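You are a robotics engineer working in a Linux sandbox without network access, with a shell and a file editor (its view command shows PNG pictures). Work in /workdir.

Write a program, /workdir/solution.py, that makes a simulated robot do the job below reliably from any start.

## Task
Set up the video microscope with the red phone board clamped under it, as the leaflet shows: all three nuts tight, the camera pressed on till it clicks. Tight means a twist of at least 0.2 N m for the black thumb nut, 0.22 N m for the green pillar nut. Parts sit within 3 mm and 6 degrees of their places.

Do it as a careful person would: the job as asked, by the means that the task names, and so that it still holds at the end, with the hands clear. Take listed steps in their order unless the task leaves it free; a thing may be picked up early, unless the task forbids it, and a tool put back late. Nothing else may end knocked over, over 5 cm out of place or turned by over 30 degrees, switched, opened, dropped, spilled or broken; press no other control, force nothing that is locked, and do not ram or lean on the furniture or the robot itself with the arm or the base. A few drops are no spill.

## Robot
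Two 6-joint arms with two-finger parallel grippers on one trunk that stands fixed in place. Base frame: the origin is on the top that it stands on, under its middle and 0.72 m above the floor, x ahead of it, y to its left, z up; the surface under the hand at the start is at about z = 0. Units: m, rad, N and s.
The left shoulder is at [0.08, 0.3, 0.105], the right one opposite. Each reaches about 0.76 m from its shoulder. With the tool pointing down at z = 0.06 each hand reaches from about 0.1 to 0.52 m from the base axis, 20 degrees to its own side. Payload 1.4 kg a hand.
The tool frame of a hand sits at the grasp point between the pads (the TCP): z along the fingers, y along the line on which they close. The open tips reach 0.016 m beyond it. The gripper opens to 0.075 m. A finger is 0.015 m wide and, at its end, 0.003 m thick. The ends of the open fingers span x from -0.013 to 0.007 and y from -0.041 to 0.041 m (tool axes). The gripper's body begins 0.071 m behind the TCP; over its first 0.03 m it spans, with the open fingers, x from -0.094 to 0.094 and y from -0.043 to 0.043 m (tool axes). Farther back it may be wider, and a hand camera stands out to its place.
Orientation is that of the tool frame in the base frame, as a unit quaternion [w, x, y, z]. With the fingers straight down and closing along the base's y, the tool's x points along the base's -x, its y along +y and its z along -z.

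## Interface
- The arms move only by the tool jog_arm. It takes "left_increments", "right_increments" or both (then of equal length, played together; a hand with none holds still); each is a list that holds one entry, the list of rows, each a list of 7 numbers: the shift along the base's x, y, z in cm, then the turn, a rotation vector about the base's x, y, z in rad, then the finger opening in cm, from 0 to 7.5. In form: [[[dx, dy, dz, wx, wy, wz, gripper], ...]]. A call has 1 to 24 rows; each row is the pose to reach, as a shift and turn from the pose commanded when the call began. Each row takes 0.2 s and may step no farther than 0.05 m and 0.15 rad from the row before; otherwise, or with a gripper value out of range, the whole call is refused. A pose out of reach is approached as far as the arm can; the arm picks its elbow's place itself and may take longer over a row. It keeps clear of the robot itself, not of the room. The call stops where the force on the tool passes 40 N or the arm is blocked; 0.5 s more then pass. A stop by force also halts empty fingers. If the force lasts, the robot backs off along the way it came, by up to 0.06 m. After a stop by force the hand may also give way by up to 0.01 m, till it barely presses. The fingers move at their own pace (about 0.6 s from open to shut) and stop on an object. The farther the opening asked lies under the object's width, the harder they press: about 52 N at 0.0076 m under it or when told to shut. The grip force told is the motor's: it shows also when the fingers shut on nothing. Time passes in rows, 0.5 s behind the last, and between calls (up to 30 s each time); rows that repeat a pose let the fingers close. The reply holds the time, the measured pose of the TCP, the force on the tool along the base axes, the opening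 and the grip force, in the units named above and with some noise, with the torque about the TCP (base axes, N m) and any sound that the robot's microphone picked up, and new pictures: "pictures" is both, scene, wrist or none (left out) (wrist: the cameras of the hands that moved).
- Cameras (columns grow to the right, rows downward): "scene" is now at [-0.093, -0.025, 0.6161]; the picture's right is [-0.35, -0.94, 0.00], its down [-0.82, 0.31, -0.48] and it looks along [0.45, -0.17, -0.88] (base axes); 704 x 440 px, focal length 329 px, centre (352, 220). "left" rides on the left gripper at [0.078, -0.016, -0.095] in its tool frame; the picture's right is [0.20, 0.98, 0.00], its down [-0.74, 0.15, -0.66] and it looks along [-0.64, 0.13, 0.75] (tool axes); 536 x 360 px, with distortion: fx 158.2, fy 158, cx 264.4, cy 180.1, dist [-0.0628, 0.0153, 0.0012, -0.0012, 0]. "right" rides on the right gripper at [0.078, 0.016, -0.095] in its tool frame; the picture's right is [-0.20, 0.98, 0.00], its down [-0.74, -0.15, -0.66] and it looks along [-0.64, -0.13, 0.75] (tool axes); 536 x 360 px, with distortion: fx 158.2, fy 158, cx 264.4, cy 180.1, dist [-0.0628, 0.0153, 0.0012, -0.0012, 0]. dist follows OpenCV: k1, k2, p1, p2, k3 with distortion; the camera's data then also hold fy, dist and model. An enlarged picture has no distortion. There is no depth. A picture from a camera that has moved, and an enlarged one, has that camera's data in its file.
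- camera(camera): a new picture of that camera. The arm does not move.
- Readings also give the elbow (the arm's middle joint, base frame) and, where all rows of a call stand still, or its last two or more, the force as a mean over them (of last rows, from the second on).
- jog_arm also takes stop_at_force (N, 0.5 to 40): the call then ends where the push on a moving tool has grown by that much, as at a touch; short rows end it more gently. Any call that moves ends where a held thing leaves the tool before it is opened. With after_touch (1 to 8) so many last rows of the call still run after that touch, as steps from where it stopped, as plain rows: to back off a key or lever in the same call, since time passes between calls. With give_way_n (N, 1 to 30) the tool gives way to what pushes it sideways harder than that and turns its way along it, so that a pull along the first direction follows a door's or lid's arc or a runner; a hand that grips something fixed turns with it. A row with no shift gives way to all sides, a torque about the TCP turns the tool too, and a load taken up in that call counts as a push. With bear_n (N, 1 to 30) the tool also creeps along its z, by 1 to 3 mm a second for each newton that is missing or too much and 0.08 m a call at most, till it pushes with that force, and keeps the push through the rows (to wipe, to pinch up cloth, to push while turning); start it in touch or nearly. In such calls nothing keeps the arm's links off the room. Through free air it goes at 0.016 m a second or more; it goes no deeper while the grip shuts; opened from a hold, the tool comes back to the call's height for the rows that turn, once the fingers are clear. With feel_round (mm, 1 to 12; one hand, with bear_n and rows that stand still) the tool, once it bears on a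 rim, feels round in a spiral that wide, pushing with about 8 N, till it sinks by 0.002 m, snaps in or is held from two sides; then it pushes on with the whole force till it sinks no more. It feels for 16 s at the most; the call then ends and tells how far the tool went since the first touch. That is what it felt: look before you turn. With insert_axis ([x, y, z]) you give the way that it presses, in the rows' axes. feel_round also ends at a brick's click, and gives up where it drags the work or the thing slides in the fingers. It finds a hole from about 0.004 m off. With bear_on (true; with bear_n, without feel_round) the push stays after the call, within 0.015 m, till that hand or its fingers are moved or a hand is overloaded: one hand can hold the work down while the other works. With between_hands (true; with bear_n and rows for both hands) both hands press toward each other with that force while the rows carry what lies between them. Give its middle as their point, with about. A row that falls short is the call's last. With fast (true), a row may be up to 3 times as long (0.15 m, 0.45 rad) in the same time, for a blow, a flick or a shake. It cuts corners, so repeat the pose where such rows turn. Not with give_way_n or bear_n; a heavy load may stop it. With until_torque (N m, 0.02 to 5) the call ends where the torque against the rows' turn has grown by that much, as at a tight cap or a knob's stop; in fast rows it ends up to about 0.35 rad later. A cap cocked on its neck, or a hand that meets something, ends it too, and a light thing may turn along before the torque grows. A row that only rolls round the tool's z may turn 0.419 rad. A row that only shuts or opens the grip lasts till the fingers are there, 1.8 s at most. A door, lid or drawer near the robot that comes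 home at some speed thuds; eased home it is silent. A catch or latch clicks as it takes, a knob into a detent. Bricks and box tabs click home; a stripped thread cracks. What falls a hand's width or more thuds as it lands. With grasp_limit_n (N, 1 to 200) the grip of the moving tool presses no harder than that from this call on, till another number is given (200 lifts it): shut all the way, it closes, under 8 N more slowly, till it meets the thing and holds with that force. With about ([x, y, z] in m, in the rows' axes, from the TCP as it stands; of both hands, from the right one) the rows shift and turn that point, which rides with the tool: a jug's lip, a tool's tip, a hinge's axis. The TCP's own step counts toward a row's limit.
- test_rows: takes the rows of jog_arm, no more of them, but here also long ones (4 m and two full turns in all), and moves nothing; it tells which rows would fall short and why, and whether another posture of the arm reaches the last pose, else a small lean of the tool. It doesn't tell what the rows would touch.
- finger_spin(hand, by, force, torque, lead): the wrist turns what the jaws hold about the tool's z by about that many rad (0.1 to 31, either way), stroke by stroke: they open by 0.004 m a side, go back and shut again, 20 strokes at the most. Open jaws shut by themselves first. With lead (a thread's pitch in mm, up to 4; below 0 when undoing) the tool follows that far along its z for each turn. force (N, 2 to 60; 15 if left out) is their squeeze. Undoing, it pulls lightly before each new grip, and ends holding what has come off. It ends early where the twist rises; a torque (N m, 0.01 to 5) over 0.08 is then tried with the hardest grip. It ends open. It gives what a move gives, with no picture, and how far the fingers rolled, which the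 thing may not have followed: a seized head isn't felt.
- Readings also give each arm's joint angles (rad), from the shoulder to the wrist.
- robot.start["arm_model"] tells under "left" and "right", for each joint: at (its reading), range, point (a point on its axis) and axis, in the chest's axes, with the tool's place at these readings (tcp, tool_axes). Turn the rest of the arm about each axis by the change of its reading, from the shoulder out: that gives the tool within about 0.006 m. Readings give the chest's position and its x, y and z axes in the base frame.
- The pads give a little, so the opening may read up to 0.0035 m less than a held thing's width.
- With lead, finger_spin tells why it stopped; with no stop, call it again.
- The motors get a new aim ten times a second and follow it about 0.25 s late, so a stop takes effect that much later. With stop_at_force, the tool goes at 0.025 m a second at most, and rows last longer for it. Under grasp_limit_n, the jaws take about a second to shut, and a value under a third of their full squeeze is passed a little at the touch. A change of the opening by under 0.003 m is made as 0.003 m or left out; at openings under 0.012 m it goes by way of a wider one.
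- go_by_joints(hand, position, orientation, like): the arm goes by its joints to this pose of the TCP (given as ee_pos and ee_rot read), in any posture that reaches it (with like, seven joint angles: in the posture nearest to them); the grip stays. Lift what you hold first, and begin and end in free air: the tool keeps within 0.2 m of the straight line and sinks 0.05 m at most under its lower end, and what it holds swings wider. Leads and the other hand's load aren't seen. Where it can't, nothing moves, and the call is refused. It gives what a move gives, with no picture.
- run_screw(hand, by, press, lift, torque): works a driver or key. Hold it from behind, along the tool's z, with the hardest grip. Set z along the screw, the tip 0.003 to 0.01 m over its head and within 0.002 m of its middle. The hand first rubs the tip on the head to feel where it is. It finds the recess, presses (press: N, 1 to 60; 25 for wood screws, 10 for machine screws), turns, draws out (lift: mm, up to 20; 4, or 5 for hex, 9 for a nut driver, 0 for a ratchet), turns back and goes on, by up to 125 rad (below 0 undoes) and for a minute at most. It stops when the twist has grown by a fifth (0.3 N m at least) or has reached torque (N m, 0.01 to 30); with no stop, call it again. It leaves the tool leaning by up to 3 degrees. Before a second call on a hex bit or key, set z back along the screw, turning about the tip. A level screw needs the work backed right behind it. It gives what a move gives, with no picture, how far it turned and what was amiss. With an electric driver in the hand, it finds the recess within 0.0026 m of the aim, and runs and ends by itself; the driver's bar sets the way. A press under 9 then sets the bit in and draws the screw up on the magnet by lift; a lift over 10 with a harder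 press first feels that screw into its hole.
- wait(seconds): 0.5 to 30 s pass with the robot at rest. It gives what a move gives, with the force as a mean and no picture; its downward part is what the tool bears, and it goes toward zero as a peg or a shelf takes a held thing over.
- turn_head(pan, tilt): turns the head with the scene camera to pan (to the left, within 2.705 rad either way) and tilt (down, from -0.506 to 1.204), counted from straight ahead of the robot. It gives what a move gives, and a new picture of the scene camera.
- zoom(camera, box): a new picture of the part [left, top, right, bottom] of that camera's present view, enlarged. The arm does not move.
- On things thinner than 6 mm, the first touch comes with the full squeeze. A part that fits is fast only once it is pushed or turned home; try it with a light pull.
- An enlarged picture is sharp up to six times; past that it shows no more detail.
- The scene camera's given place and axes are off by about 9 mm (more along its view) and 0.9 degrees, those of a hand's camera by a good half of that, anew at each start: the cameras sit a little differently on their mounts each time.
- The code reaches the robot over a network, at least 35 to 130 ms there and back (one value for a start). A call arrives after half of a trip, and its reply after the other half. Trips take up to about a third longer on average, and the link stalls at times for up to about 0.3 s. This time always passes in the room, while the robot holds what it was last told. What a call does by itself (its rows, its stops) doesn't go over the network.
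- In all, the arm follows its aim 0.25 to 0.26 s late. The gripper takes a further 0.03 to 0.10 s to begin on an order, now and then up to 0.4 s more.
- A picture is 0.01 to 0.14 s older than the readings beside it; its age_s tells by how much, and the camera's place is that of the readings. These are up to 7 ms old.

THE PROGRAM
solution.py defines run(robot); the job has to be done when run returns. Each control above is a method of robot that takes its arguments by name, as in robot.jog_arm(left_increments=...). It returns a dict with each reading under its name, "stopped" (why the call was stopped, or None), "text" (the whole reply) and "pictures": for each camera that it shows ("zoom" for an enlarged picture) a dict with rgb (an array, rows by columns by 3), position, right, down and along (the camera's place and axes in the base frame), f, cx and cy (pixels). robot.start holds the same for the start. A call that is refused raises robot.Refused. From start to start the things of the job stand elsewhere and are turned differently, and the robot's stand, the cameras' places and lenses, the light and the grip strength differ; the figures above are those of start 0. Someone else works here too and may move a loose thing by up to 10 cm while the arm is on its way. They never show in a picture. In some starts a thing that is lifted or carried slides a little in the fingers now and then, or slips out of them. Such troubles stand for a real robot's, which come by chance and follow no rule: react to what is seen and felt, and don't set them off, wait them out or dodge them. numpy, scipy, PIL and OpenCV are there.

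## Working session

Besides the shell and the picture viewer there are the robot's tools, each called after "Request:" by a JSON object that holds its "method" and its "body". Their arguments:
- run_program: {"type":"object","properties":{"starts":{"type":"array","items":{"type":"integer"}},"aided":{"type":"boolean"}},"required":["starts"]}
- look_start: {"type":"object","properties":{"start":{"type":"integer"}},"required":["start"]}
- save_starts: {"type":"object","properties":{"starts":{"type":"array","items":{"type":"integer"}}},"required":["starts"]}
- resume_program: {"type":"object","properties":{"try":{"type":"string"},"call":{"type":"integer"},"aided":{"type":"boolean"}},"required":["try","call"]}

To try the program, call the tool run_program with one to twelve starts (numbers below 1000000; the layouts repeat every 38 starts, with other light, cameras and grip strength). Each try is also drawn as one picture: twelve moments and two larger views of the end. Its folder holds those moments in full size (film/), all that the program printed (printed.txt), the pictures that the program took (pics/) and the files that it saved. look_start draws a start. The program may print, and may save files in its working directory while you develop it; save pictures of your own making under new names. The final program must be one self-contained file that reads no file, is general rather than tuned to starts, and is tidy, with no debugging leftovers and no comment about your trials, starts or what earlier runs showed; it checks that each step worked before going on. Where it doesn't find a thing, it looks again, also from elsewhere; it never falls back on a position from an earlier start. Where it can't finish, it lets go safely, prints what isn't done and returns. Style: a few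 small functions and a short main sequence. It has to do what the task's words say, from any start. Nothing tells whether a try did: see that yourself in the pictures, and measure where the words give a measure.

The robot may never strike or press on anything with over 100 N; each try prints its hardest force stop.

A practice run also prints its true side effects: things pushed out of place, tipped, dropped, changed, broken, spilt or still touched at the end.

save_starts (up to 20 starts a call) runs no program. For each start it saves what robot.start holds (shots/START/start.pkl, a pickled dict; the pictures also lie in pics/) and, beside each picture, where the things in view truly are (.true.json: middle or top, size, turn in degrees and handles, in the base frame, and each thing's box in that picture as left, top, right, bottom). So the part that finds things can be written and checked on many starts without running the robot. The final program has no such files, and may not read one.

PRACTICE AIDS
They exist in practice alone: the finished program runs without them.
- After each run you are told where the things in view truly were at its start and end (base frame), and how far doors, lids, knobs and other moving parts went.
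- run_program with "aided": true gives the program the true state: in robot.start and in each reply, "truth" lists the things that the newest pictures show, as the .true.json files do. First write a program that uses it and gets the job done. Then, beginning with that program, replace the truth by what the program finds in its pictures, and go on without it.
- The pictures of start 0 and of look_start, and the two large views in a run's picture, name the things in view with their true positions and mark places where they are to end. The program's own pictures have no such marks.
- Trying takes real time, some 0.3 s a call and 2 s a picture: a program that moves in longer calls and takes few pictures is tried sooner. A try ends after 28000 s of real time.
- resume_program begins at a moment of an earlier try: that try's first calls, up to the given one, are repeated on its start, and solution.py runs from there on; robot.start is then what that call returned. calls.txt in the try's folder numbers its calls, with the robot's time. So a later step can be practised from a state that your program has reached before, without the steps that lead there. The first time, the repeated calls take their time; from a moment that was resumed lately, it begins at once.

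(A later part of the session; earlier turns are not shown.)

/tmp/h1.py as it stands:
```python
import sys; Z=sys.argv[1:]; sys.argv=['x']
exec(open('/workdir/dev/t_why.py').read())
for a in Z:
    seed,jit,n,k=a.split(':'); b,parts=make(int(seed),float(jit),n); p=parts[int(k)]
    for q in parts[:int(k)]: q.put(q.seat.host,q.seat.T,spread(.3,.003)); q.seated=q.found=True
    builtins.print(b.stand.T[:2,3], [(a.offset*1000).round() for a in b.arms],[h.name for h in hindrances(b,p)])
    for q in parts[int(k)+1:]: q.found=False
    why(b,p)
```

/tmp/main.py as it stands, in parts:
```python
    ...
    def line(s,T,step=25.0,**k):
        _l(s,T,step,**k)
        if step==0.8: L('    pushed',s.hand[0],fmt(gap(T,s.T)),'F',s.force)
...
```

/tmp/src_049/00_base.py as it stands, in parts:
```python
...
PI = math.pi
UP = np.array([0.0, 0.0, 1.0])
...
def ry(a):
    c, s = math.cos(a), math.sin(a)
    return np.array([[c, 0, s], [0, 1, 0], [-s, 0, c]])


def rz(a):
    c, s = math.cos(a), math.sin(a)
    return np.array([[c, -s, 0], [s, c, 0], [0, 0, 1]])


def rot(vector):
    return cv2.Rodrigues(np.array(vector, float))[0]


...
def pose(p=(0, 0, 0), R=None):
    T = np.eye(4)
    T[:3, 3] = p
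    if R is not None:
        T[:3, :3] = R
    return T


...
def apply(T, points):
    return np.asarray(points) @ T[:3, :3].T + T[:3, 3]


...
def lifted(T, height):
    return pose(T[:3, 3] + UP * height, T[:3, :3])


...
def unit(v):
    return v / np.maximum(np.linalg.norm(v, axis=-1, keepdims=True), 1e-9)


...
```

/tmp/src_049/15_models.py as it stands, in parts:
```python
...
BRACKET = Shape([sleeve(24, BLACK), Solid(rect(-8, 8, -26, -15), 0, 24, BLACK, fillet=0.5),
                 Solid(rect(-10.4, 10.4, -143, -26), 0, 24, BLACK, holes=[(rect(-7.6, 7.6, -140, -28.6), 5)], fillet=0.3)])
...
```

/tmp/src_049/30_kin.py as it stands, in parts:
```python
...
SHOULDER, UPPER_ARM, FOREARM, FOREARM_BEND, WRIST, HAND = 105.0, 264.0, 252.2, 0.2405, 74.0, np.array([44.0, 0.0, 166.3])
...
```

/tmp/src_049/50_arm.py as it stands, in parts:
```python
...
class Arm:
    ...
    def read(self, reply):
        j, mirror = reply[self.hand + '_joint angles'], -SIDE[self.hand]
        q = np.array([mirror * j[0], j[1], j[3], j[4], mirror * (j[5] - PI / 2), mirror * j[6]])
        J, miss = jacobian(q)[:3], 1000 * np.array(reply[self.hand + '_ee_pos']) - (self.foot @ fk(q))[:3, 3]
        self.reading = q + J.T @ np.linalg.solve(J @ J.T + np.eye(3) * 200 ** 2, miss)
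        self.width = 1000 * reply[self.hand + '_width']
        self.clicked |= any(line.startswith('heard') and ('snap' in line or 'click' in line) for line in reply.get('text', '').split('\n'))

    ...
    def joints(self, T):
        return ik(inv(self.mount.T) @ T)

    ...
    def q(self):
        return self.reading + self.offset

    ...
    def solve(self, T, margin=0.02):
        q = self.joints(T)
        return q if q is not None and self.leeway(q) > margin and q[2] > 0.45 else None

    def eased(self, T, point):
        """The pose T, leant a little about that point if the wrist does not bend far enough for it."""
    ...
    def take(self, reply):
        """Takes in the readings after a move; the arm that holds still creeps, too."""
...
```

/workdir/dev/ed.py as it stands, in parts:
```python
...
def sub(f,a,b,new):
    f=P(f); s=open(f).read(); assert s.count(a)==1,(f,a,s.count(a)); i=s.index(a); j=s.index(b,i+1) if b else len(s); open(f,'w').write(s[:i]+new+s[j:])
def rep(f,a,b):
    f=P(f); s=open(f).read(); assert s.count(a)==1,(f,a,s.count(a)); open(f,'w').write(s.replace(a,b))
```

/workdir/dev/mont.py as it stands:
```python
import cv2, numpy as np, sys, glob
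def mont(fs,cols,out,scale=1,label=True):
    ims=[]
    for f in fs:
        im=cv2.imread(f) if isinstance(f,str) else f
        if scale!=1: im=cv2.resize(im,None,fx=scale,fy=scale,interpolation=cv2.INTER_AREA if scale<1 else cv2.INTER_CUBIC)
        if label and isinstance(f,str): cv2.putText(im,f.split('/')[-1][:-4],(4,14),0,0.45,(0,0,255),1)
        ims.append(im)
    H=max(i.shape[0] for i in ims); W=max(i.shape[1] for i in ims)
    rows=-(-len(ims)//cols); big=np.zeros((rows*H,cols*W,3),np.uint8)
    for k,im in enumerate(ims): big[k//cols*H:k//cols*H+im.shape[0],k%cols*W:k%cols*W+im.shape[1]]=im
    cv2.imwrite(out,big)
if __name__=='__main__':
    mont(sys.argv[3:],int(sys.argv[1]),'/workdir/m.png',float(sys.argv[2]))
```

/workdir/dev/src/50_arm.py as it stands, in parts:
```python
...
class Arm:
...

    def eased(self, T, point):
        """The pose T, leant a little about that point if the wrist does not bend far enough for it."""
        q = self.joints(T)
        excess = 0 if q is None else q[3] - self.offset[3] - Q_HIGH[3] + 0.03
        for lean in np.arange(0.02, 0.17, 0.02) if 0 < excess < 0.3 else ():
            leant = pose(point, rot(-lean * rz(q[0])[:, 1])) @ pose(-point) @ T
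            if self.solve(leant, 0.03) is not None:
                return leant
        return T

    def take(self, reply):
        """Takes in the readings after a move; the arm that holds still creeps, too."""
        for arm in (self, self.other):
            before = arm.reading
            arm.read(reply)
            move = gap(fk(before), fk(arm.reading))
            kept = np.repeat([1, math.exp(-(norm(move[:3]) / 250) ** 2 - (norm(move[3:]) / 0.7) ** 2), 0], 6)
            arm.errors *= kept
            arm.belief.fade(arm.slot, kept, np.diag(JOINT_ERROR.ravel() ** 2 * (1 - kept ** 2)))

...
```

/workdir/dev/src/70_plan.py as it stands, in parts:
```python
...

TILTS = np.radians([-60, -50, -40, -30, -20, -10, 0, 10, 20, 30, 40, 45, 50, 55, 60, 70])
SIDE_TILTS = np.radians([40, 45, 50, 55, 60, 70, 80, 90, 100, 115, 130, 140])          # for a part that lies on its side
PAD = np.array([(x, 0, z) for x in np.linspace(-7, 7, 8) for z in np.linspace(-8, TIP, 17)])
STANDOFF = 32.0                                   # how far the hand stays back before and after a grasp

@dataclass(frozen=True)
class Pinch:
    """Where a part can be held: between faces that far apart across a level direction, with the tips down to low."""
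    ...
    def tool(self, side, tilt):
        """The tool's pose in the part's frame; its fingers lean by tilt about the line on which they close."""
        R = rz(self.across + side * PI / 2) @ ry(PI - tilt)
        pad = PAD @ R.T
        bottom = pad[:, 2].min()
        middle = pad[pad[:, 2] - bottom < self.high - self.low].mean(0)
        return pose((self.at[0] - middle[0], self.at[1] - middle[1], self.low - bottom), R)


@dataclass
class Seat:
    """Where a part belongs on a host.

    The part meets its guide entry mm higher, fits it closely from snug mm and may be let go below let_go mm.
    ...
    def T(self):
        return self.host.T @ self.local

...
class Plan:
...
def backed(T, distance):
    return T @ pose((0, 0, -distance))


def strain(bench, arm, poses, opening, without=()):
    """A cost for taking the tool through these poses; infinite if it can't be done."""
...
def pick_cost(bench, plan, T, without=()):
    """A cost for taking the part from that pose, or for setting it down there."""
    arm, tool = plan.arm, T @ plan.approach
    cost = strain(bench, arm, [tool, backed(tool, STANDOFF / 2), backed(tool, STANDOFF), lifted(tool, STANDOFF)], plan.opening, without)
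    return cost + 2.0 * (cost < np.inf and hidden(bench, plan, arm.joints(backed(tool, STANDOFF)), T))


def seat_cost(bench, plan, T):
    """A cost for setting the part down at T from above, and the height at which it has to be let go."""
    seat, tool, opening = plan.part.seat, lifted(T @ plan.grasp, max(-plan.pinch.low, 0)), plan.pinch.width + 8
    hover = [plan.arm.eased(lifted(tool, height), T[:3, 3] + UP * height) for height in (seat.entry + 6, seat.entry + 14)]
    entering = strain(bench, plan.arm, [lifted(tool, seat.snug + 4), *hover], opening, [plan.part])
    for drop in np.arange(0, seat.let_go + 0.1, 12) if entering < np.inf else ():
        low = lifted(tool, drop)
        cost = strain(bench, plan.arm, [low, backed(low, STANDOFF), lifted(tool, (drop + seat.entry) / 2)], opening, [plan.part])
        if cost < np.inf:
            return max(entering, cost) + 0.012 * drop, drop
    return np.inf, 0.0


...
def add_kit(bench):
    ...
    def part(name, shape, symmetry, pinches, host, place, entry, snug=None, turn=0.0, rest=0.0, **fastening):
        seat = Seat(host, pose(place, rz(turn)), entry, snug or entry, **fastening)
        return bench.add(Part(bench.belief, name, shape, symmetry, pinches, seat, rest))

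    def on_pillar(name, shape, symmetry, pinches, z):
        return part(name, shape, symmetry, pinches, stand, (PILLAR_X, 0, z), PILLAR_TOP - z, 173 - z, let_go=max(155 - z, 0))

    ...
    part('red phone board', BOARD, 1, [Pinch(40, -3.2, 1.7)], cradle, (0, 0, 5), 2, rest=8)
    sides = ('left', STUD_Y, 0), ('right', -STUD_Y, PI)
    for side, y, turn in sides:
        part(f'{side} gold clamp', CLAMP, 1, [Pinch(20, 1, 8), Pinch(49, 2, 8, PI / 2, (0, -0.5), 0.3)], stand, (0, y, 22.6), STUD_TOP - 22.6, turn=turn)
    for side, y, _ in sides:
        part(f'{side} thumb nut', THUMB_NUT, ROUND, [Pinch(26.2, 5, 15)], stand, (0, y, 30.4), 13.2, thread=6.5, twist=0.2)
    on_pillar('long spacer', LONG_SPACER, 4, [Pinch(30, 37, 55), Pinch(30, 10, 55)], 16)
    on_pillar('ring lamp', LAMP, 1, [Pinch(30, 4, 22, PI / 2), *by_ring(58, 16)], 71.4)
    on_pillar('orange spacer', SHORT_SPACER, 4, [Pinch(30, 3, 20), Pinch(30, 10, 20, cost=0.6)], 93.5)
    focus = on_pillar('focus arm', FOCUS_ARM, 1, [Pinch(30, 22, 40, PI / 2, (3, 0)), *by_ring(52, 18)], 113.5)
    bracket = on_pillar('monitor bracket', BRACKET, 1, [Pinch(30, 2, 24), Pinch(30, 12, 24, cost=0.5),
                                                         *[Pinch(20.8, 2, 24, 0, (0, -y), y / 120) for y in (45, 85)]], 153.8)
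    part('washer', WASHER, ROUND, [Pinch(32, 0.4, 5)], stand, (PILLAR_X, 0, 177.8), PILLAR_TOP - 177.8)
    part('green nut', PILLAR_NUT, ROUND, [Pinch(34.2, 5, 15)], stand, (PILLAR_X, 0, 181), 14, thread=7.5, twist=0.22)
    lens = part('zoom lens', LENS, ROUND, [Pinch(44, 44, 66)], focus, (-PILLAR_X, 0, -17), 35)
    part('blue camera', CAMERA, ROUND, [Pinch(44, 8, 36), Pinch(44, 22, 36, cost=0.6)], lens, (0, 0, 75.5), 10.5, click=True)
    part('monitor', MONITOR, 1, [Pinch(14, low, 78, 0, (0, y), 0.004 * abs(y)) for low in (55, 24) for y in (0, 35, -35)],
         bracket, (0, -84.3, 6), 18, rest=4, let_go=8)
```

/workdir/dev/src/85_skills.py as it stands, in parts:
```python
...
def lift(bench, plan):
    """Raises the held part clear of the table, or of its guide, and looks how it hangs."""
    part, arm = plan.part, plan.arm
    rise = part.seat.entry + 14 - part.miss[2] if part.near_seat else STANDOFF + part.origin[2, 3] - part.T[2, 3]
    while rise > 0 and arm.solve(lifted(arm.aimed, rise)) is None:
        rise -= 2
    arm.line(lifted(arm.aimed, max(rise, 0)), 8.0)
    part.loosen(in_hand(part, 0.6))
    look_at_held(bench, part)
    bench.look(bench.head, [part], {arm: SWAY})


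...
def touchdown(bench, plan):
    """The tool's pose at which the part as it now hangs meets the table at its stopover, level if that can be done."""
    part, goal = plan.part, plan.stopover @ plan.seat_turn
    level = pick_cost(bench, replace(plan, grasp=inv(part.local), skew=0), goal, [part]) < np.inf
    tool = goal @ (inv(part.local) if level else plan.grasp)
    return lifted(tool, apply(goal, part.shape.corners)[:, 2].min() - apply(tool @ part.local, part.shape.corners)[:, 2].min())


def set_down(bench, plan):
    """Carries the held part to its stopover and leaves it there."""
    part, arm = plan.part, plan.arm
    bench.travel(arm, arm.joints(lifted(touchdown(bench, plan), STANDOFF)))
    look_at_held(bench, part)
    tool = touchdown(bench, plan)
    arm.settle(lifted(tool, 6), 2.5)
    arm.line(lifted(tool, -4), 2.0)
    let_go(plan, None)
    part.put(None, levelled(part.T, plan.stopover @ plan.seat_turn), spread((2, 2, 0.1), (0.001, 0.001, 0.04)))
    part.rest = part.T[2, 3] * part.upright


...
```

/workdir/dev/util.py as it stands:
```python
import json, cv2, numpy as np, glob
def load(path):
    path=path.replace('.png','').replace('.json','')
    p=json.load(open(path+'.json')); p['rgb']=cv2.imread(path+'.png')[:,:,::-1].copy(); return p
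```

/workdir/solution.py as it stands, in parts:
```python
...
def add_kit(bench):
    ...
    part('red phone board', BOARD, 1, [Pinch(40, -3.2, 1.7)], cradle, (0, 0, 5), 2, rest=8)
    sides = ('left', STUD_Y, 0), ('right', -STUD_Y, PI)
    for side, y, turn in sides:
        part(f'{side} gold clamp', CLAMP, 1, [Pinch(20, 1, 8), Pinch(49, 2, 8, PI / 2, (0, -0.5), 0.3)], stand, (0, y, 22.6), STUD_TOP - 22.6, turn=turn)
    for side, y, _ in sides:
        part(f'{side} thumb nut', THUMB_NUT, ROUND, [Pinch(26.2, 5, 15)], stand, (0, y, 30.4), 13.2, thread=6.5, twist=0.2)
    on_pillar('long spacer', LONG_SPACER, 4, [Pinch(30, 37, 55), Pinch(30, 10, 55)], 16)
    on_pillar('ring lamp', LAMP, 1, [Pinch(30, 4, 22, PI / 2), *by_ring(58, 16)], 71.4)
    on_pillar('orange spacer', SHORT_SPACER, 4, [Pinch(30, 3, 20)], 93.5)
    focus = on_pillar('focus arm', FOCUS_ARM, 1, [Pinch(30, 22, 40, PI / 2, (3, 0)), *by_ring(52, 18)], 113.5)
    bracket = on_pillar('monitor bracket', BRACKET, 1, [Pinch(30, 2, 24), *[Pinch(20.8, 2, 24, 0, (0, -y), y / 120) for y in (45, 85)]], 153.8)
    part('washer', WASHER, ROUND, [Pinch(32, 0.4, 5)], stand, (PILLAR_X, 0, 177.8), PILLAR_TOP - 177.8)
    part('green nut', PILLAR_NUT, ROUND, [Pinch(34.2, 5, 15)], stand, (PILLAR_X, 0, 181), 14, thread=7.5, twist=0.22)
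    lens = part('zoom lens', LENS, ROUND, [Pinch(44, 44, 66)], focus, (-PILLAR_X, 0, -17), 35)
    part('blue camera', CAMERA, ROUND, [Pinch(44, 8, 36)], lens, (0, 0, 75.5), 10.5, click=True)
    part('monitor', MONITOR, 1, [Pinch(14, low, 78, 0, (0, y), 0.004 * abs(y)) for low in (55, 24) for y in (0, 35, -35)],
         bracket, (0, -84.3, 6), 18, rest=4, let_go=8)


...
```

```bash
cd /workdir; export OMP_NUM_THREADS=1; cat > /tmp/e1.py <<'E'
exec(open('/workdir/dev/ed.py').read())
sub('50','    def eased(self, T, point):','    def take(self, reply):','''    def eased(self, T, point):
        """The pose T, leant outward a little about that point if it is too high or too far for the arm."""
        axis = unit(np.cross(UP, apply(T, -HAND) - self.foot[:3, 3]))
        for lean in np.arange(0, 0.17, 0.02):
            leant = pose(point, rot(-lean * axis)) @ pose(-point) @ T
            if (q := self.solve(leant, 0.03)) is not None and q[2] > 0.6:
                return leant
        return T

''')
rep('70','40, 45, 50, 55, 60, 70])\nSIDE','40, 45, 50, 53, 56, 60, 70])\nSIDE')
sub('70','''        """The tool's pose in the part's frame; its''','@dataclass\nclass Seat','''        """The tool's pose in the part's frame; its fingers lean by tilt about the line on which they close.

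        The hand's camera hangs lower than the tips of fingers that lean far, so these take the part higher up.
        """
        R = rz(self.across + side * PI / 2) @ ry(PI - tilt)
        pad, low = PAD @ R.T, max(self.low, min(135 * (tilt - 0.9), self.high - 6))
        bottom = pad[:, 2].min()
        middle = pad[pad[:, 2] - bottom < self.high - low].mean(0)
        return pose((self.at[0] - middle[0], self.at[1] - middle[1], low - bottom), R)


''')
rep('70','''    hover = [plan.arm.eased(''','''    if plan.arm.solve(lifted(tool, seat.snug + 4)) is None:
        return np.inf, 0.0
    hover = [plan.arm.eased(''')
rep('70',"[Pinch(30, 3, 20), Pinch(30, 10, 20, cost=0.6)]","[Pinch(30, 3, 20)]")
sub('70',"    bracket = on_pillar('monitor bracket'","    part('washer'","    bracket = on_pillar('monitor bracket', BRACKET, 1, [Pinch(30, 2, 24), *[Pinch(20.8, 2, 24, 0, (0, -y), y / 120) for y in (45, 85)]], 153.8)\n")
rep('70',"[Pinch(44, 8, 36), Pinch(44, 22, 36, cost=0.6)]","[Pinch(44, 8, 36)]")
E
cat dev/ed.py; python3 /tmp/e1.py; (ALL=1 ONLY='[0,8,10]' timeout 500 python3 dev/t_fast.py 2 0 22 21 24 > /tmp/o1 2>&1 &) ; ALL=1 ONLY='[0,8,10]' timeout 500 python3 dev/t_fast.py 3 0 28 22 21 24; cat /tmp/o1
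```

```text
def P(f): return f if '/' in f else next(__import__('glob').iglob('/workdir/dev/src/'+f+'*'))
def sub(f,a,b,new):
    f=P(f); s=open(f).read(); assert s.count(a)==1,(f,a,s.count(a)); i=s.index(a); j=s.index(b,i+1) if b else len(s); open(f,'w').write(s[:i]+new+s[j:])
def rep(f,a,b):
    f=P(f); s=open(f).read(); assert s.count(a)==1,(f,a,s.count(a)); open(f,'w').write(s.replace(a,b))
3 0 28 [ 277. -184.] 17s 4: crad r0t0, oran r0t45k-14d12 c2.9, brac r0t0 VIA, brac l0t56
3 0 22 [ 278. -183.] 19s 5: crad l0t45k14 c2.2 VIA, crad r0t0, !!no hand can take the orange spacer as it lies[665. -50.] 64, brac r0t0 VIA, brac l0t56
3 0 21 [ 278. -183.] 17s 5: crad r0t0k-14 VIA, crad r0t0, oran r0t45d12, brac r0t0 VIA, brac l0t56
3 0 24 [ 276. -183.] 17s 5: crad l0t0 VIA, crad r0t0, oran r0t20d36, brac r0t0 VIA, brac l0t56
2 0 22 [ 278. -183.] 21s 5: crad l0t45k14 c2.2 VIA, crad r0t0, !!no hand can take the orange spacer as it lies[665. -50.] 64, brac r0t0 VIA, brac l0t56
2 0 21 [ 278. -183.] 11s 3: crad r0t-10, oran r0t45d12, brac r0t-20 c2.3
2 0 24 [ 276. -183.] 20s 5: crad l0t0 VIA, crad r0t0, oran r0t20d36, brac r0t0 VIA, brac l0t56
```

```bash
cd /workdir; export OMP_NUM_THREADS=1; python3 dev/t_why.py 2:0:22:8; python3 /tmp/h1.py 2:0:22:8
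```

```text
orange spacer [665. -50.] 64 reachable 30
    -2.0 left pinch 0 tilt 60s-14 dro ('table', np.float64(-2.0), 'ball107', 0)
    -15.9 right pinch 0 tilt 60s-26 dr ('stand', np.float64(-15.9), 'ball2', 0)
    -17.3 right pinch 0 tilt 60s14 dro ('monitor', np.float64(-17.3), 'ball107', 2)
    -17.6 right pinch 0 tilt 56s-26 dr ('stand', np.float64(-17.6), 'ball2', 0)
    -17.7 left pinch 0 tilt 60 drop 0  ('monitor', np.float64(-17.7), 'ball107', 2)
[ 277.69 -182.62] [array([-10.,  -3., -36., -23., -26.,  52.]), array([ 13., -15., -13.,  -9., -70.,  31.])] []
orange spacer [665. -50.] 64 reachable 30
    -2.0 left pinch 0 tilt 60s-14 dro ('table', np.float64(-2.0), 'ball107', 0)
    -10.4 left pinch 0 tilt 60 drop 0  ('holder', np.float64(-10.4), 'ball107', 0)
    -13.6 right pinch 0 tilt 56s14 dro ('stand', np.float64(-13.6), 'ball1', 0)
    -15.5 right pinch 0 tilt 60s14 dro ('holder', np.float64(-15.5), 'ball107', 1)
    -15.9 right pinch 0 tilt 60s-26 dr ('stand', np.float64(-15.9), 'ball2', 0)
```

```bash
cd /workdir; export OMP_NUM_THREADS=1; cat > /tmp/e1.py <<'E'
exec(open('/workdir/dev/ed.py').read())
rep('70','40, 45, 50, 53, 56, 60, 70])\nSIDE','40, 45, 50, 53, 56, 58, 62, 70])\nSIDE')
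rep('70','''    cost = strain(bench, arm, [tool, backed(tool, STANDOFF / 2), backed(tool, STANDOFF), lifted(tool, STANDOFF)], plan.opening, without)
''','''    if arm.solve(tool) is None:
        return np.inf
    cost = strain(bench, arm, [tool, backed(tool, STANDOFF / 2), backed(tool, STANDOFF), arm.raised(tool, STANDOFF)], plan.opening, without)
''')
rep('50','''    def take(self, reply):''','''    def raised(self, T, height):
        return self.eased(lifted(T, height), T[:3, 3] + UP * height)

    def take(self, reply):''')
rep('85','''    while rise > 0 and arm.solve(lifted(arm.aimed, rise)) is None:
        rise -= 2
    arm.line(lifted(arm.aimed, max(rise, 0)), 8.0)
''','''    while rise > 0 and arm.solve(arm.raised(arm.aimed, rise)) is None:
        rise -= 2
    arm.line(arm.raised(arm.aimed, max(rise, 0)), 8.0)
''')
rep('85',"arm.joints(lifted(touchdown(bench, plan), STANDOFF))","arm.joints(arm.raised(touchdown(bench, plan), STANDOFF))")
E
python3 /tmp/e1.py; (ALL=1 ONLY='[0,8,10]' timeout 500 python3 dev/t_fast.py 2 0 22 > /tmp/o1 2>&1 &) ; ALL=1 ONLY='[0,8,10]' timeout 500 python3 dev/t_fast.py 3 0 22; cat /tmp/o1
```

```text
3 0 22 [ 278. -183.] 29s 6: crad l0t45k14 c2.2 VIA, crad r0t0, oran l0t56k-14 c2.9 VIA, oran r0t20d36, brac r0t0 VIA, brac l0t58
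2 0 22 [ 278. -183.] 26s 6: crad l0t45k14 c2.2 VIA, crad r0t0, oran l0t56k-14 c2.9 VIA, oran r0t20d36, brac r0t0 VIA, brac l0t58
```

```bash
cd /workdir; export OMP_NUM_THREADS=1; ls runs/*/views.pkl | sed 's/.*start//; s/.views.pkl//' | sort -nu | tr '\n' ' '; rm -rf /tmp/snap; mkdir /tmp/snap; head -12 dev/t_find.py; cat dev/lib.py | head -20
```

```text
0 1 2 3 4 5 6 7 8 9 10 11 12 13 14 15 16 17 18 19 20 21 22 23 24 25 26 27 28 # offline survey on saved views: t_find.py runs/X ...
exec(open('/workdir/dev/lib.py').read())
os.chdir('/tmp'); exec(open('/workdir/dev/exp/dbg.py').read()); os.chdir('/workdir'); D.pics=False
import resource
class Rob: pass
def offline(run):
    o=pickle.load(open(run+'/views.pkl','rb')); truth=sum((v['truth'] for v in o),[]); o=[v for v in o if v.get('cam','scene')=='scene'][:2]
    r=Rob(); r.start=pickle.load(open('/workdir/shots/0/start.pkl','rb')); b=Bench(r); add_kit(b); parts=b.parts; views=iter(o)
    for a,q in zip(b.arms,o[0]['q']): a.reading=a.aim=q
    def mosaic(pan,pts,*a):
        v=next(views); T=v['T']
        V=View(dict(rgb=cv2.imdecode(v['rgb'],1)[:,:,::-1].copy(),f=v['f'],cx=v['centre'][0]+.5,cy=v['centre'][1]+.5,position=T[:3,3]/1000,right=T[:3,0],down=T[:3,1],along=T[:3,2])); b.head.recall(V); return V
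import glob, pickle, json, sys, os
sys.path.insert(0,'/workdir/dev')
for _f in sorted(glob.glob('/workdir/dev/src/*.py')): exec(compile(open(_f).read(),_f,'exec'))
from mont import mont
from util import load
np.set_printoptions(precision=2,suppress=True,linewidth=170)
def overlay(view,items,others=(),up=1,gamma=1):
    im=np.clip(255*(np.clip(view.rgb,0,255)/255)**gamma,0,255).astype('u1')[:,:,::-1].copy()
    if up!=1: im=cv2.resize(im,None,fx=up,fy=up,interpolation=cv2.INTER_CUBIC)
    for k,(shape,T) in enumerate(items):
        e=Edges(view,shape,T,[it for j,it in enumerate(items) if j!=k]+list(others))
        if len(e.local)==0: continue
        px,off,w=e.peaks(T,5); good=(w*np.exp(-0.5*(off/1.3)**2)).max(1)>0.3
        for u,g in zip(px,good):
            u=(u+0.5)*up-0.5
            cv2.circle(im,(int(round(u[0])),int(round(u[1]))),0 if up==1 else 1,(0,255,0) if g else (0,0,255),-1)
    return im
def shift_search(view,shape,T,others=(),rng=40):
    e=Edges(view,shape,T,others,most=150); px,_=e.jacobian(T)
    g=np.arange(-rng,rng+1,2.0); S=np.stack(np.meshgrid(g,g),-1).reshape(-1,2)
```

```bash
cd /workdir; export OMP_NUM_THREADS=1; nohup python3 dev/t_fast.py 4 0 0 2 3 8 9 12 13 15 16 17 18 19 1 4 5 6 7 10 11 14 20 21 22 23 24 25 26 27 28 > /tmp/fast_4.txt 2>&1 &
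nohup python3 dev/t_fast.py 5 30 1 4 5 6 7 10 11 14 20 21 22 23 24 25 26 27 28 > /tmp/fast_5.txt 2>&1 &
sleep 1; grep -l "slipped" runs/04[0-9]*/dbg.txt runs/03[4-9]*/dbg.txt | head -30; grep -h -A6 "slipped" runs/04[5-9]*/dbg.txt | grep -E "slipped|FOUND" | cut -c1-170
```

```text
runs/040_start12/dbg.txt
runs/040_start6/dbg.txt
runs/041_start0/dbg.txt
runs/041_start1/dbg.txt
runs/041_start10/dbg.txt
runs/041_start15/dbg.txt
runs/041_start7/dbg.txt
runs/041_start8/dbg.txt
runs/041_start9/dbg.txt
runs/043_start5/dbg.txt
runs/045_start1/dbg.txt
runs/045_start11/dbg.txt
runs/045_start19/dbg.txt
runs/048_start5/dbg.txt
runs/049_start20/dbg.txt
runs/049_start21/dbg.txt
runs/036_start0/dbg.txt
runs/036_start10/dbg.txt
runs/037_start19/dbg.txt
[496 1022s] TROUBLE the right thumb nut slipped out of the fingers; trying again in ['recover', 'set_down', 'travel', 'swing', 'swing', 'send', 'send']
[570 1150s] TROUBLE the right thumb nut slipped out of the fingers; trying again in ['deliver', 'screw_down', 'send', 'send', 'send']
[476 933s] TROUBLE the right thumb nut slipped out of the fingers; trying again in ['deliver', 'screw_down', 'send', 'send', 'send']
[264 412s] TROUBLE the left thumb nut slipped out of the fingers; trying again in ['deliver', 'carry', 'travel', 'swing', 'swing', 'send', 'send']
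[267 414s] FOUND left thumb nut [381. -89.   0.] up 1.00 views 1
[773 1475s] TROUBLE the monitor bracket slipped out of the fingers; trying again in ['deliver', 'carry', 'travel', 'swing', 'swing', 'send', 'send']
[859 1638s] TROUBLE the monitor bracket slipped out of the fingers; trying again in ['deliver', 'carry', 'travel', 'swing', 'swing', 'send', 'send']
[632 1208s] TROUBLE the focus arm slipped out of the fingers; trying again in ['set_down', 'travel', 'swing', 'swing', 'send', 'send']
[74 140s] TROUBLE the teal cradle slipped out of the fingers; trying again in ['set_down', 'travel', 'swing', 'swing', 'send', 'send']
[78 143s] FOUND teal cradle [ 460. -252.    0.] up 1.00 views 1
[932 1669s] TROUBLE the monitor bracket slipped out of the fingers; trying again in ['set_down', 'travel', 'swing', 'swing', 'send', 'send']
[936 1672s] FOUND monitor bracket [191. -21.   0.] up 1.00 views 1
```

```bash
cd /workdir; cat dev/src/20_vision.py dev/src/10_solid.py | head -330
```

```text
# ---------------------------------------------------------------- fitting models to pictures

def told_pose(picture):
    """Where the robot says that the picture was taken from."""
    return pose(1000 * np.array(picture['position']), rot(rotvec(np.array([picture['right'], picture['down'], picture['along']]).T)))


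class View:
    """An undistorted picture and the pose T of its camera."""

    def __init__(self, picture, T=None):
        self.f, self.centre = picture['f'], np.array([picture['cx'], picture['cy']]) - 0.5
        self.told = told_pose(picture)
        self.T = self.told if T is None else T
        self.rgb, self.size = picture['rgb'], np.array(picture['rgb'].shape[1::-1])

    def project(self, points):
        v = (points - self.T[:3, 3]) @ self.T[:3, :3]
        return self.f * v[..., :2] / np.maximum(v[..., 2:], 1e-3) + self.centre

    def rays(self, pixels):
        v = (np.asarray(pixels, float) - self.centre) / self.f
        return unit(np.concatenate([v, np.ones_like(v[..., :1])], -1)) @ self.T[:3, :3].T

    def on_level(self, pixels, z):
        rays = self.rays(pixels)
        return self.T[:3, 3] + rays * (z - self.T[2, 3]) / np.minimum(rays[..., 2:], -1e-3)

    def scale(self, point):
        """Pixels per mm at that point."""
        return self.f / max((point - self.T[:3, 3]) @ self.T[:3, 2], 20.0)

    def inside(self, pixels, margin=3):
        return ((pixels > margin) & (pixels < self.size - 1 - margin)).all(-1)

    def colours(self, pixels, blur=0.7):
        """The blurred picture's colours at a table of pixels."""
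        at = np.clip(pixels, 0, self.size - 1)
        lo, hi = np.maximum(at.min((0, 1)) - 3 * blur - 2, 0).astype(int), (at.max((0, 1)) + 3 * blur + 3).astype(int)
        crop = cv2.GaussianBlur(self.rgb[lo[1]:hi[1], lo[0]:hi[0]].astype(np.float32), (0, 0), blur)
        return cv2.remap(crop, (at - lo).astype(np.float32), None, cv2.INTER_LINEAR, borderMode=cv2.BORDER_REPLICATE)


class Edges:
    """Those edge points of a shape at pose T that the view should show, and the change of colour across each."""

    def __init__(self, view, shape, T, others=(), most=420):
        eye = apply(inv(T), view.T[:3, 3])
        sight = unit(shape.points - eye)
        front1, front2 = dots(sight, shape.n1) < 0, dots(sight, shape.n2) < 0
        outline = front1 != front2
        shadowed = (shape.points[:, 2] < 0.2) & (T[2, 3] < 9.5) & (T[2, 2] > 0.9) & ~shape.metal      # the foot of what rests
        mirroring = dots(sight + 0.35 * shape.decal, shape.decal) > 0                                 # a decal seen from far aside
        rows = np.flatnonzero(~shadowed & ~mirroring & (outline | (front1 & (dots(shape.n1, shape.n2) < 0.85))))
        rows = rows[view.inside(view.project(apply(T, shape.points[rows])), 4)]
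        seen = view.f * np.linalg.norm(np.cross(shape.along[rows], sight[rows]), axis=1) / np.linalg.norm(shape.points[rows] - eye, axis=1)
        reach = np.cumsum(shape.length[rows] * seen)
        rows = rows[np.diff(reach // max(3.0, reach.max(initial=0) / (2 * most)), prepend=0) > 0]
        both = shape.n1[rows] + shape.n2[rows]
        grazed = unit(np.cross(shape.along[rows], sight[rows]))
        grazed = np.where(outline[rows, None], grazed * np.sign(dots(grazed, both))[:, None], unit(both))
        rounding = shape.fillet[rows, None] * (grazed - both / (1 + dots(shape.n1[rows], shape.n2[rows]))[:, None])
        sharp = apply(T, shape.points[rows])
        pixels = view.project(sharp)
        tangent = unit(view.project(sharp + 0.1 * shape.along[rows] @ T[:3, :3].T) - pixels)
        normal = tangent[:, ::-1] * (1, -1)
        rays = view.rays(np.concatenate([pixels, pixels + 1.6 * normal, pixels - 1.6 * normal]))
        depth, colour, owner = (a.reshape(3, len(rows), *a.shape[1:]) for a in cast([(shape, T), *others], view.T[:3, 3], rays))
        distance = np.linalg.norm(sharp - view.T[:3, 3], axis=1)
        hidden = (depth[0] < distance - 0.6) | ((owner[1:] > 0) & (depth[1:] < distance - 3)).any(0)
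        change = colour[1] - colour[2]
        metal = (shape.metal & outline)[rows]
        plain = metal | (np.linalg.norm(change, axis=1) > 0.16 * colour[1:].mean((0, 2)) + 8)
        keep = ~hidden & plain & (owner[1:] == 0).any(0)
        self.view, self.rows, self.normal, self.change = view, rows[keep], normal[keep], change[keep]
        self.local, self.outward, self.metal = (shape.points[rows] + rounding)[keep], grazed[keep], metal[keep]

    def match(self, steps):
        """How far these steps of colour across the edges go the expected way; round what shines any way will do."""
        along = np.maximum(dots(steps, unit(self.change)[:, None]), 0)
        return np.where(self.metal[:, None], np.linalg.norm(steps, axis=2), along)

    def jacobian(self, T):
        """Pixels of the points, and how they shift across their edges as T is moved and as the shape swells."""
        view, points = self.view, apply(T, self.local)
        v = (points - view.T[:3, 3]) @ view.T[:3, :3]
        slope = np.c_[self.normal, -dots(self.normal, v[:, :2]) / v[:, 2]] * view.f / v[:, 2:] @ view.T[:3, :3].T
        return view.project(points), np.c_[slope, np.cross(points - T[:3, 3], slope), dots(slope @ T[:3, :3], self.outward)]

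    def response(self, pixels, half, blur):
        """How much the picture looks like the expected edge at pixels (points x places x 2); may exceed 1."""
        across = half * self.normal[:, None]
        a, b = self.view.colours(pixels + across, blur), self.view.colours(pixels - across, blur)
        return self.match(a - b) ** 2 / (np.linalg.norm(a - b, axis=2) + 1e-3) / (6 + 0.075 * (a + b).mean(2))

    def peaks(self, T, reach):
        """Offsets across each edge at which the picture has an edge like it, and their weights."""
        pixels, _ = self.jacobian(T)
        steps = np.arange(-reach, reach + 1.0)
        line = pixels[:, None] + steps[None, :, None] * self.normal[:, None]
        sideways = (self.normal[:, ::-1] * (1.5, -1.5))[:, None]
        profile = sum(np.split(self.view.colours(np.concatenate([line - sideways, line, line + sideways])), 3)) / 3
        slope = profile[:, 2:] - profile[:, :-2]
        along = self.match(slope)
        left, mid, right = along[:, :-2], along[:, 1:-1], along[:, 2:]
        strength = mid ** 2 / (np.linalg.norm(slope[:, 1:-1], axis=2) + 1e-3) / (5 + 0.1 * profile[:, 2:-2].mean(2))
        weight = np.where((mid >= left) & (mid > right), strength ** 2 / (1 + strength ** 2), 0)
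        offset = steps[2:-2] + np.clip((right - left) / (2 * (2 * mid - left - right) + 1e-6), -0.5, 0.5)
        best = np.argsort(-weight, axis=1)[:, :5]
        return pixels, np.take_along_axis(offset, best, 1), np.take_along_axis(weight, best, 1)


@dataclass
class Fit:
    T: np.ndarray
    score: float = 0.0                                      # share of the expected edges that were found
    count: int = 0                                          # edge points in sight
    middle: np.ndarray = None                               # where those lie
    info: np.ndarray = None                                 # inverse covariance from the picture
    pull: np.ndarray = None                                 # info times the move that the picture alone asks for


def search_near(view, shape, T, cov, others):
    """The best pose on a grid over what cov allows round T, and the grid's step in pixels."""
    edges = Edges(view, shape, T, others, most=45)
    if len(edges.local) < 6:
        return T, 0.0
    root = np.linalg.cholesky(cov)
    _, sizes, ways = np.linalg.svd(edges.jacobian(T)[1][:, :6] @ root / math.sqrt(len(edges.local)), full_matrices=False)
    step = 2.5
    while np.prod(2 * np.round(3.2 * sizes / step) + 1) > 4000:
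        step *= 1.2
    grid = np.meshgrid(*[np.arange(-n, n + 1) * step / max(size, 1e-6) for size in sizes for n in [round(3.2 * size / step)]])
    grid = np.stack(grid, -1).reshape(-1, 6)
    moves, points = grid @ ways @ root.T, apply(T, edges.local)[:, None]
    response = edges.response(view.project(points + moves[:, :3] + np.cross(moves[:, 3:], points - T[:3, 3])), 0.7 * step, round(step) / 2)
    best = np.argmax((response ** 2 / (1 + response ** 2)).mean(0) - 0.006 * dots(grid, grid))
    return moved(T, moves[best]), step


def refine(view, shape, T, prior, cov, others=(), reaches=(10, 5)):
    """Moves T till the shape's edges lie on those of the picture; prior and cov tell what was known before.

    The shape may swell or shrink a little, since blur and glare make things look larger or smaller.
    """
    stiffness, swell = np.pad(np.linalg.inv(cov), (0, 1)), 0.0
    for reach in reaches:
        edges = Edges(view, shape, T, others)
        if len(edges.local) < 6:
            return Fit(T)
        (_, offset, weight), J, move = edges.peaks(T, reach + 2), edges.jacobian(T)[1], np.r_[np.zeros(6), swell]
        scale = view.scale(apply(T, edges.local.mean(0)))
        noise = (0.3 ** 2 + (0.08 * scale) ** 2) * max(1, len(J) / 25)
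        firmness = np.r_[np.zeros(6), 1 / (0.2 ** 2 + (0.3 / scale) ** 2)]
        for sigma in np.geomspace(max(reach / 2.5, 1.2), 0.9, 7):
            miss = offset - (J @ move)[:, None]
            like = weight * np.exp(-0.5 * (miss / sigma) ** 2)
            share = like / (like.sum(1, keepdims=True) + 0.12) / (noise * sigma)
            info, pull = (J.T * share.sum(1)) @ J + np.diag(firmness), J.T @ (share * miss).sum(1) - firmness * move
            step = np.linalg.solve(info + stiffness, pull + stiffness @ (np.r_[gap(T, prior), 0] - move))
            move += step
        T, swell = moved(T, move[:6]), move[6]
    support = np.minimum((weight * np.exp(-0.5 * (miss / 1.3) ** 2)).max(1) / 0.6, 1)
    drop_swell = np.c_[np.eye(6), -info[:6, 6] / info[6, 6]]
    return Fit(T, float(support.mean()), len(support), apply(T, edges.local.mean(0)), drop_swell @ info[:, :6], drop_swell @ (pull - info @ step))

def locate(view, shape, T, cov, others):
    """Fits the shape to the picture, wherever cov allows it to be round T."""
    start, step = search_near(view, shape, T, cov, others)
    return refine(view, shape, start, T, cov, others, (round(2 * step) + 2, 5))


# ---------------------------------------------------------------- solids

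def rect(x0, x1, y0, y1, radius=0.0):
    """A rectangle's outline, anticlockwise, with corners of that radius."""
    x0, x1 = sorted((x0, x1))
    y0, y1 = sorted((y0, y1))
    arc = np.linspace(0, PI / 2, 5 if radius > 3 else 4 if radius else 1)
    corners = (x1 - radius, y1 - radius), (x0 + radius, y1 - radius), (x0 + radius, y0 + radius), (x1 - radius, y0 + radius)
    return np.array([(x + radius * math.cos(a + k * PI / 2), y + radius * math.sin(a + k * PI / 2))
                     for k, (x, y) in enumerate(corners) for a in arc])


def square(side, radius=0.0, x=0.0):
    return rect(x - side / 2, x + side / 2, -side / 2, side / 2, radius)


def disc(radius, x=0.0, y=0.0):
    count = 16 if radius < 6 else 32
    a = np.arange(count) * 2 * PI / count
    return np.c_[np.cos(a), np.sin(a)] * radius * (1 + (PI / count) ** 2 / 3) + (x, y)


class Solid:
    """A convex block between two heights, with holes (outline, floor height) going down from its top."""

    def __init__(self, outline, z0, z1, colour, top=None, holes=(), fillet=0.0, at=None, edges=True, metal=False):
        self.at = np.eye(4) if at is None else at
        self.colour, self.fillet, self.metal, self.rims = np.array(colour, float), fillet, metal, []
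        self.decal = self.at[:3, 2] * (z1 - z0 < 0.3)
        self.corners, self.planes = self.block(outline, outline if top is None else top, z0, z1, 1)
        self.holes = [self.block(hole, hole, floor, z1, -1, floor <= z0)[1] for hole, floor in holes]
        self.middle = (self.corners.max(0) + self.corners.min(0)) / 2
        self.radius = np.linalg.norm(self.corners - self.middle, axis=1).max()
        if not edges:
            self.rims = []

    def block(self, lower, upper, z0, z1, sign, through=True):
        """Corners and planes of the block (sign 1) or of a hole (-1); its edges are added to self.rims."""
        lo, hi = (apply(self.at, np.c_[outline, np.full(len(outline), z)]) for outline, z in ((lower, z0), (upper, z1)))
        lo_next, hi_next = np.roll(lo, -1, 0), np.roll(hi, -1, 0)
        sides = unit(np.cross(hi_next - lo, hi - lo_next))
        up = np.tile(self.at[:3, 2], (len(lo), 1))
        self.rims.append((hi, hi_next, up, sign * sides))
        if through:
            self.rims.append((lo, lo_next, -up, sign * sides))
        if sign > 0:
            self.rims.append((lo, hi, sides, np.roll(sides, 1, 0)))
        normals = np.r_[sides, up[:1], -up[:1]]
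        extra = 0.01 * (sign < 0)
        return np.r_[lo, hi], (normals, np.r_[dots(sides, lo + hi_next) / 2, up[0] @ hi[0] + extra, extra - up[0] @ lo[0]])

    def hit(self, origin, rays):
        """Depth, surface normal and whether that is inside a hole, for rays from one origin."""
        def span(planes):
            normals, offsets = planes
            slope = rays @ normals.T
            t = (offsets - normals @ origin) / np.where(np.abs(slope) < 1e-9, 1e-9, slope)
            enter, leave = np.where(slope < 0, t, -np.inf), np.where(slope >= 0, t, np.inf)
            return enter.max(1), leave.min(1), normals[enter.argmax(1)], normals[leave.argmin(1)]

        near, far, normal, _ = span(self.planes)
        inner = np.zeros(len(rays), bool)
        for hole in self.holes:
            enter, leave, _, wall = span(hole)
            inside = (enter <= near) & (near < leave)
            near, normal, inner = np.where(inside, leave, near), np.where(inside[:, None], -wall, normal), inner | inside
        return np.where((near < far) & (near > 0), near, np.inf), normal, inner


class Shape:
    """A thing made of solids, with points spread along all their edges."""

    def __init__(self, solids, spacing=1.2):
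        self.solids = solids
        self.corners = np.concatenate([s.corners for s in solids])
        self.lo, self.hi = self.corners.min(0), self.corners.max(0)
        self.middle, self.radius = (self.lo + self.hi) / 2, norm(self.hi - self.lo) / 2
        self.centres, self.radii = np.array([s.middle for s in solids]), np.array([s.radius for s in solids])
        self.normals, self.offsets = (np.concatenate(column) for column in zip(*[s.planes for s in solids]))
        self.starts = np.cumsum([0] + [len(s.planes[1]) for s in solids[:-1]])
        rims = [(*rim, *(np.array([trait] * len(rim[0])) for trait in (s.fillet, s.metal, s.decal))) for s in solids for rim in s.rims]
        if rims:
            a, b, n1, n2, fillet, metal, decal = (np.concatenate(column) for column in zip(*rims))
            length = np.linalg.norm(b - a, axis=1)
            count = np.clip(length / spacing + 0.637, 1, 80).astype(int)
            edge = np.repeat(np.arange(len(a)), count)
            share = (np.arange(len(edge)) - np.repeat(np.cumsum(count) - count, count) + 0.5) / count[edge]
            self.points = a[edge] + (b - a)[edge] * share[:, None]
            self.along, self.n1, self.n2 = unit(b - a)[edge], n1[edge], n2[edge]
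            self.fillet, self.metal, self.decal, self.length = fillet[edge], metal[edge], decal[edge], (length / count)[edge]
            self.sketch = self.points[::len(self.points) // 70 + 1]

    def distance(self, points):
        """How far the points are from it at least; its holes count as filled."""
        return np.maximum.reduceat(points @ self.normals.T - self.offsets, self.starts, axis=1).min(1)


class Zone:
    """All within a radius of the stretch from a to b, which lies along an axis."""

    def __init__(self, a, b, radius):
        self.ends, self.radius, self.lo, self.hi = (a, b), radius, np.subtract(a, radius), np.add(b, radius)

    def distance(self, points):
        return np.linalg.norm(points - np.clip(points, *self.ends), axis=1) - self.radius


TABLE_COLOUR = np.array([134.0, 158.0, 149.0])


def cast(scene, origin, rays):
    """Depth, rough colour and index in the scene (a list of (shape, pose); -1 is the table) that the rays meet."""
    depth, colour = np.full(len(rays), np.inf), np.tile(TABLE_COLOUR, (len(rays), 1))
    owner = np.full(len(rays), -1)
    for index, (shape, T) in enumerate(scene):
        o, d = (origin - T[:3, 3]) @ T[:3, :3], rays @ T[:3, :3]
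        toward = shape.centres - o
        near = (d @ toward.T) ** 2 > dots(toward, toward) - shape.radii ** 2
        for k in np.flatnonzero(near.any(0)):
            rows = np.flatnonzero(near[:, k])
            t, normal, inner = shape.solids[k].hit(o, d[rows])
            first = t < depth[rows]
            shade = (0.58 + 0.42 * (normal[first] @ T[2, :3])) * np.where(inner[first], 0.6, 1)
            rows = rows[first]
            depth[rows], colour[rows], owner[rows] = t[first], shape.solids[k].colour * shade[:, None], index
    return depth, colour, owner
```

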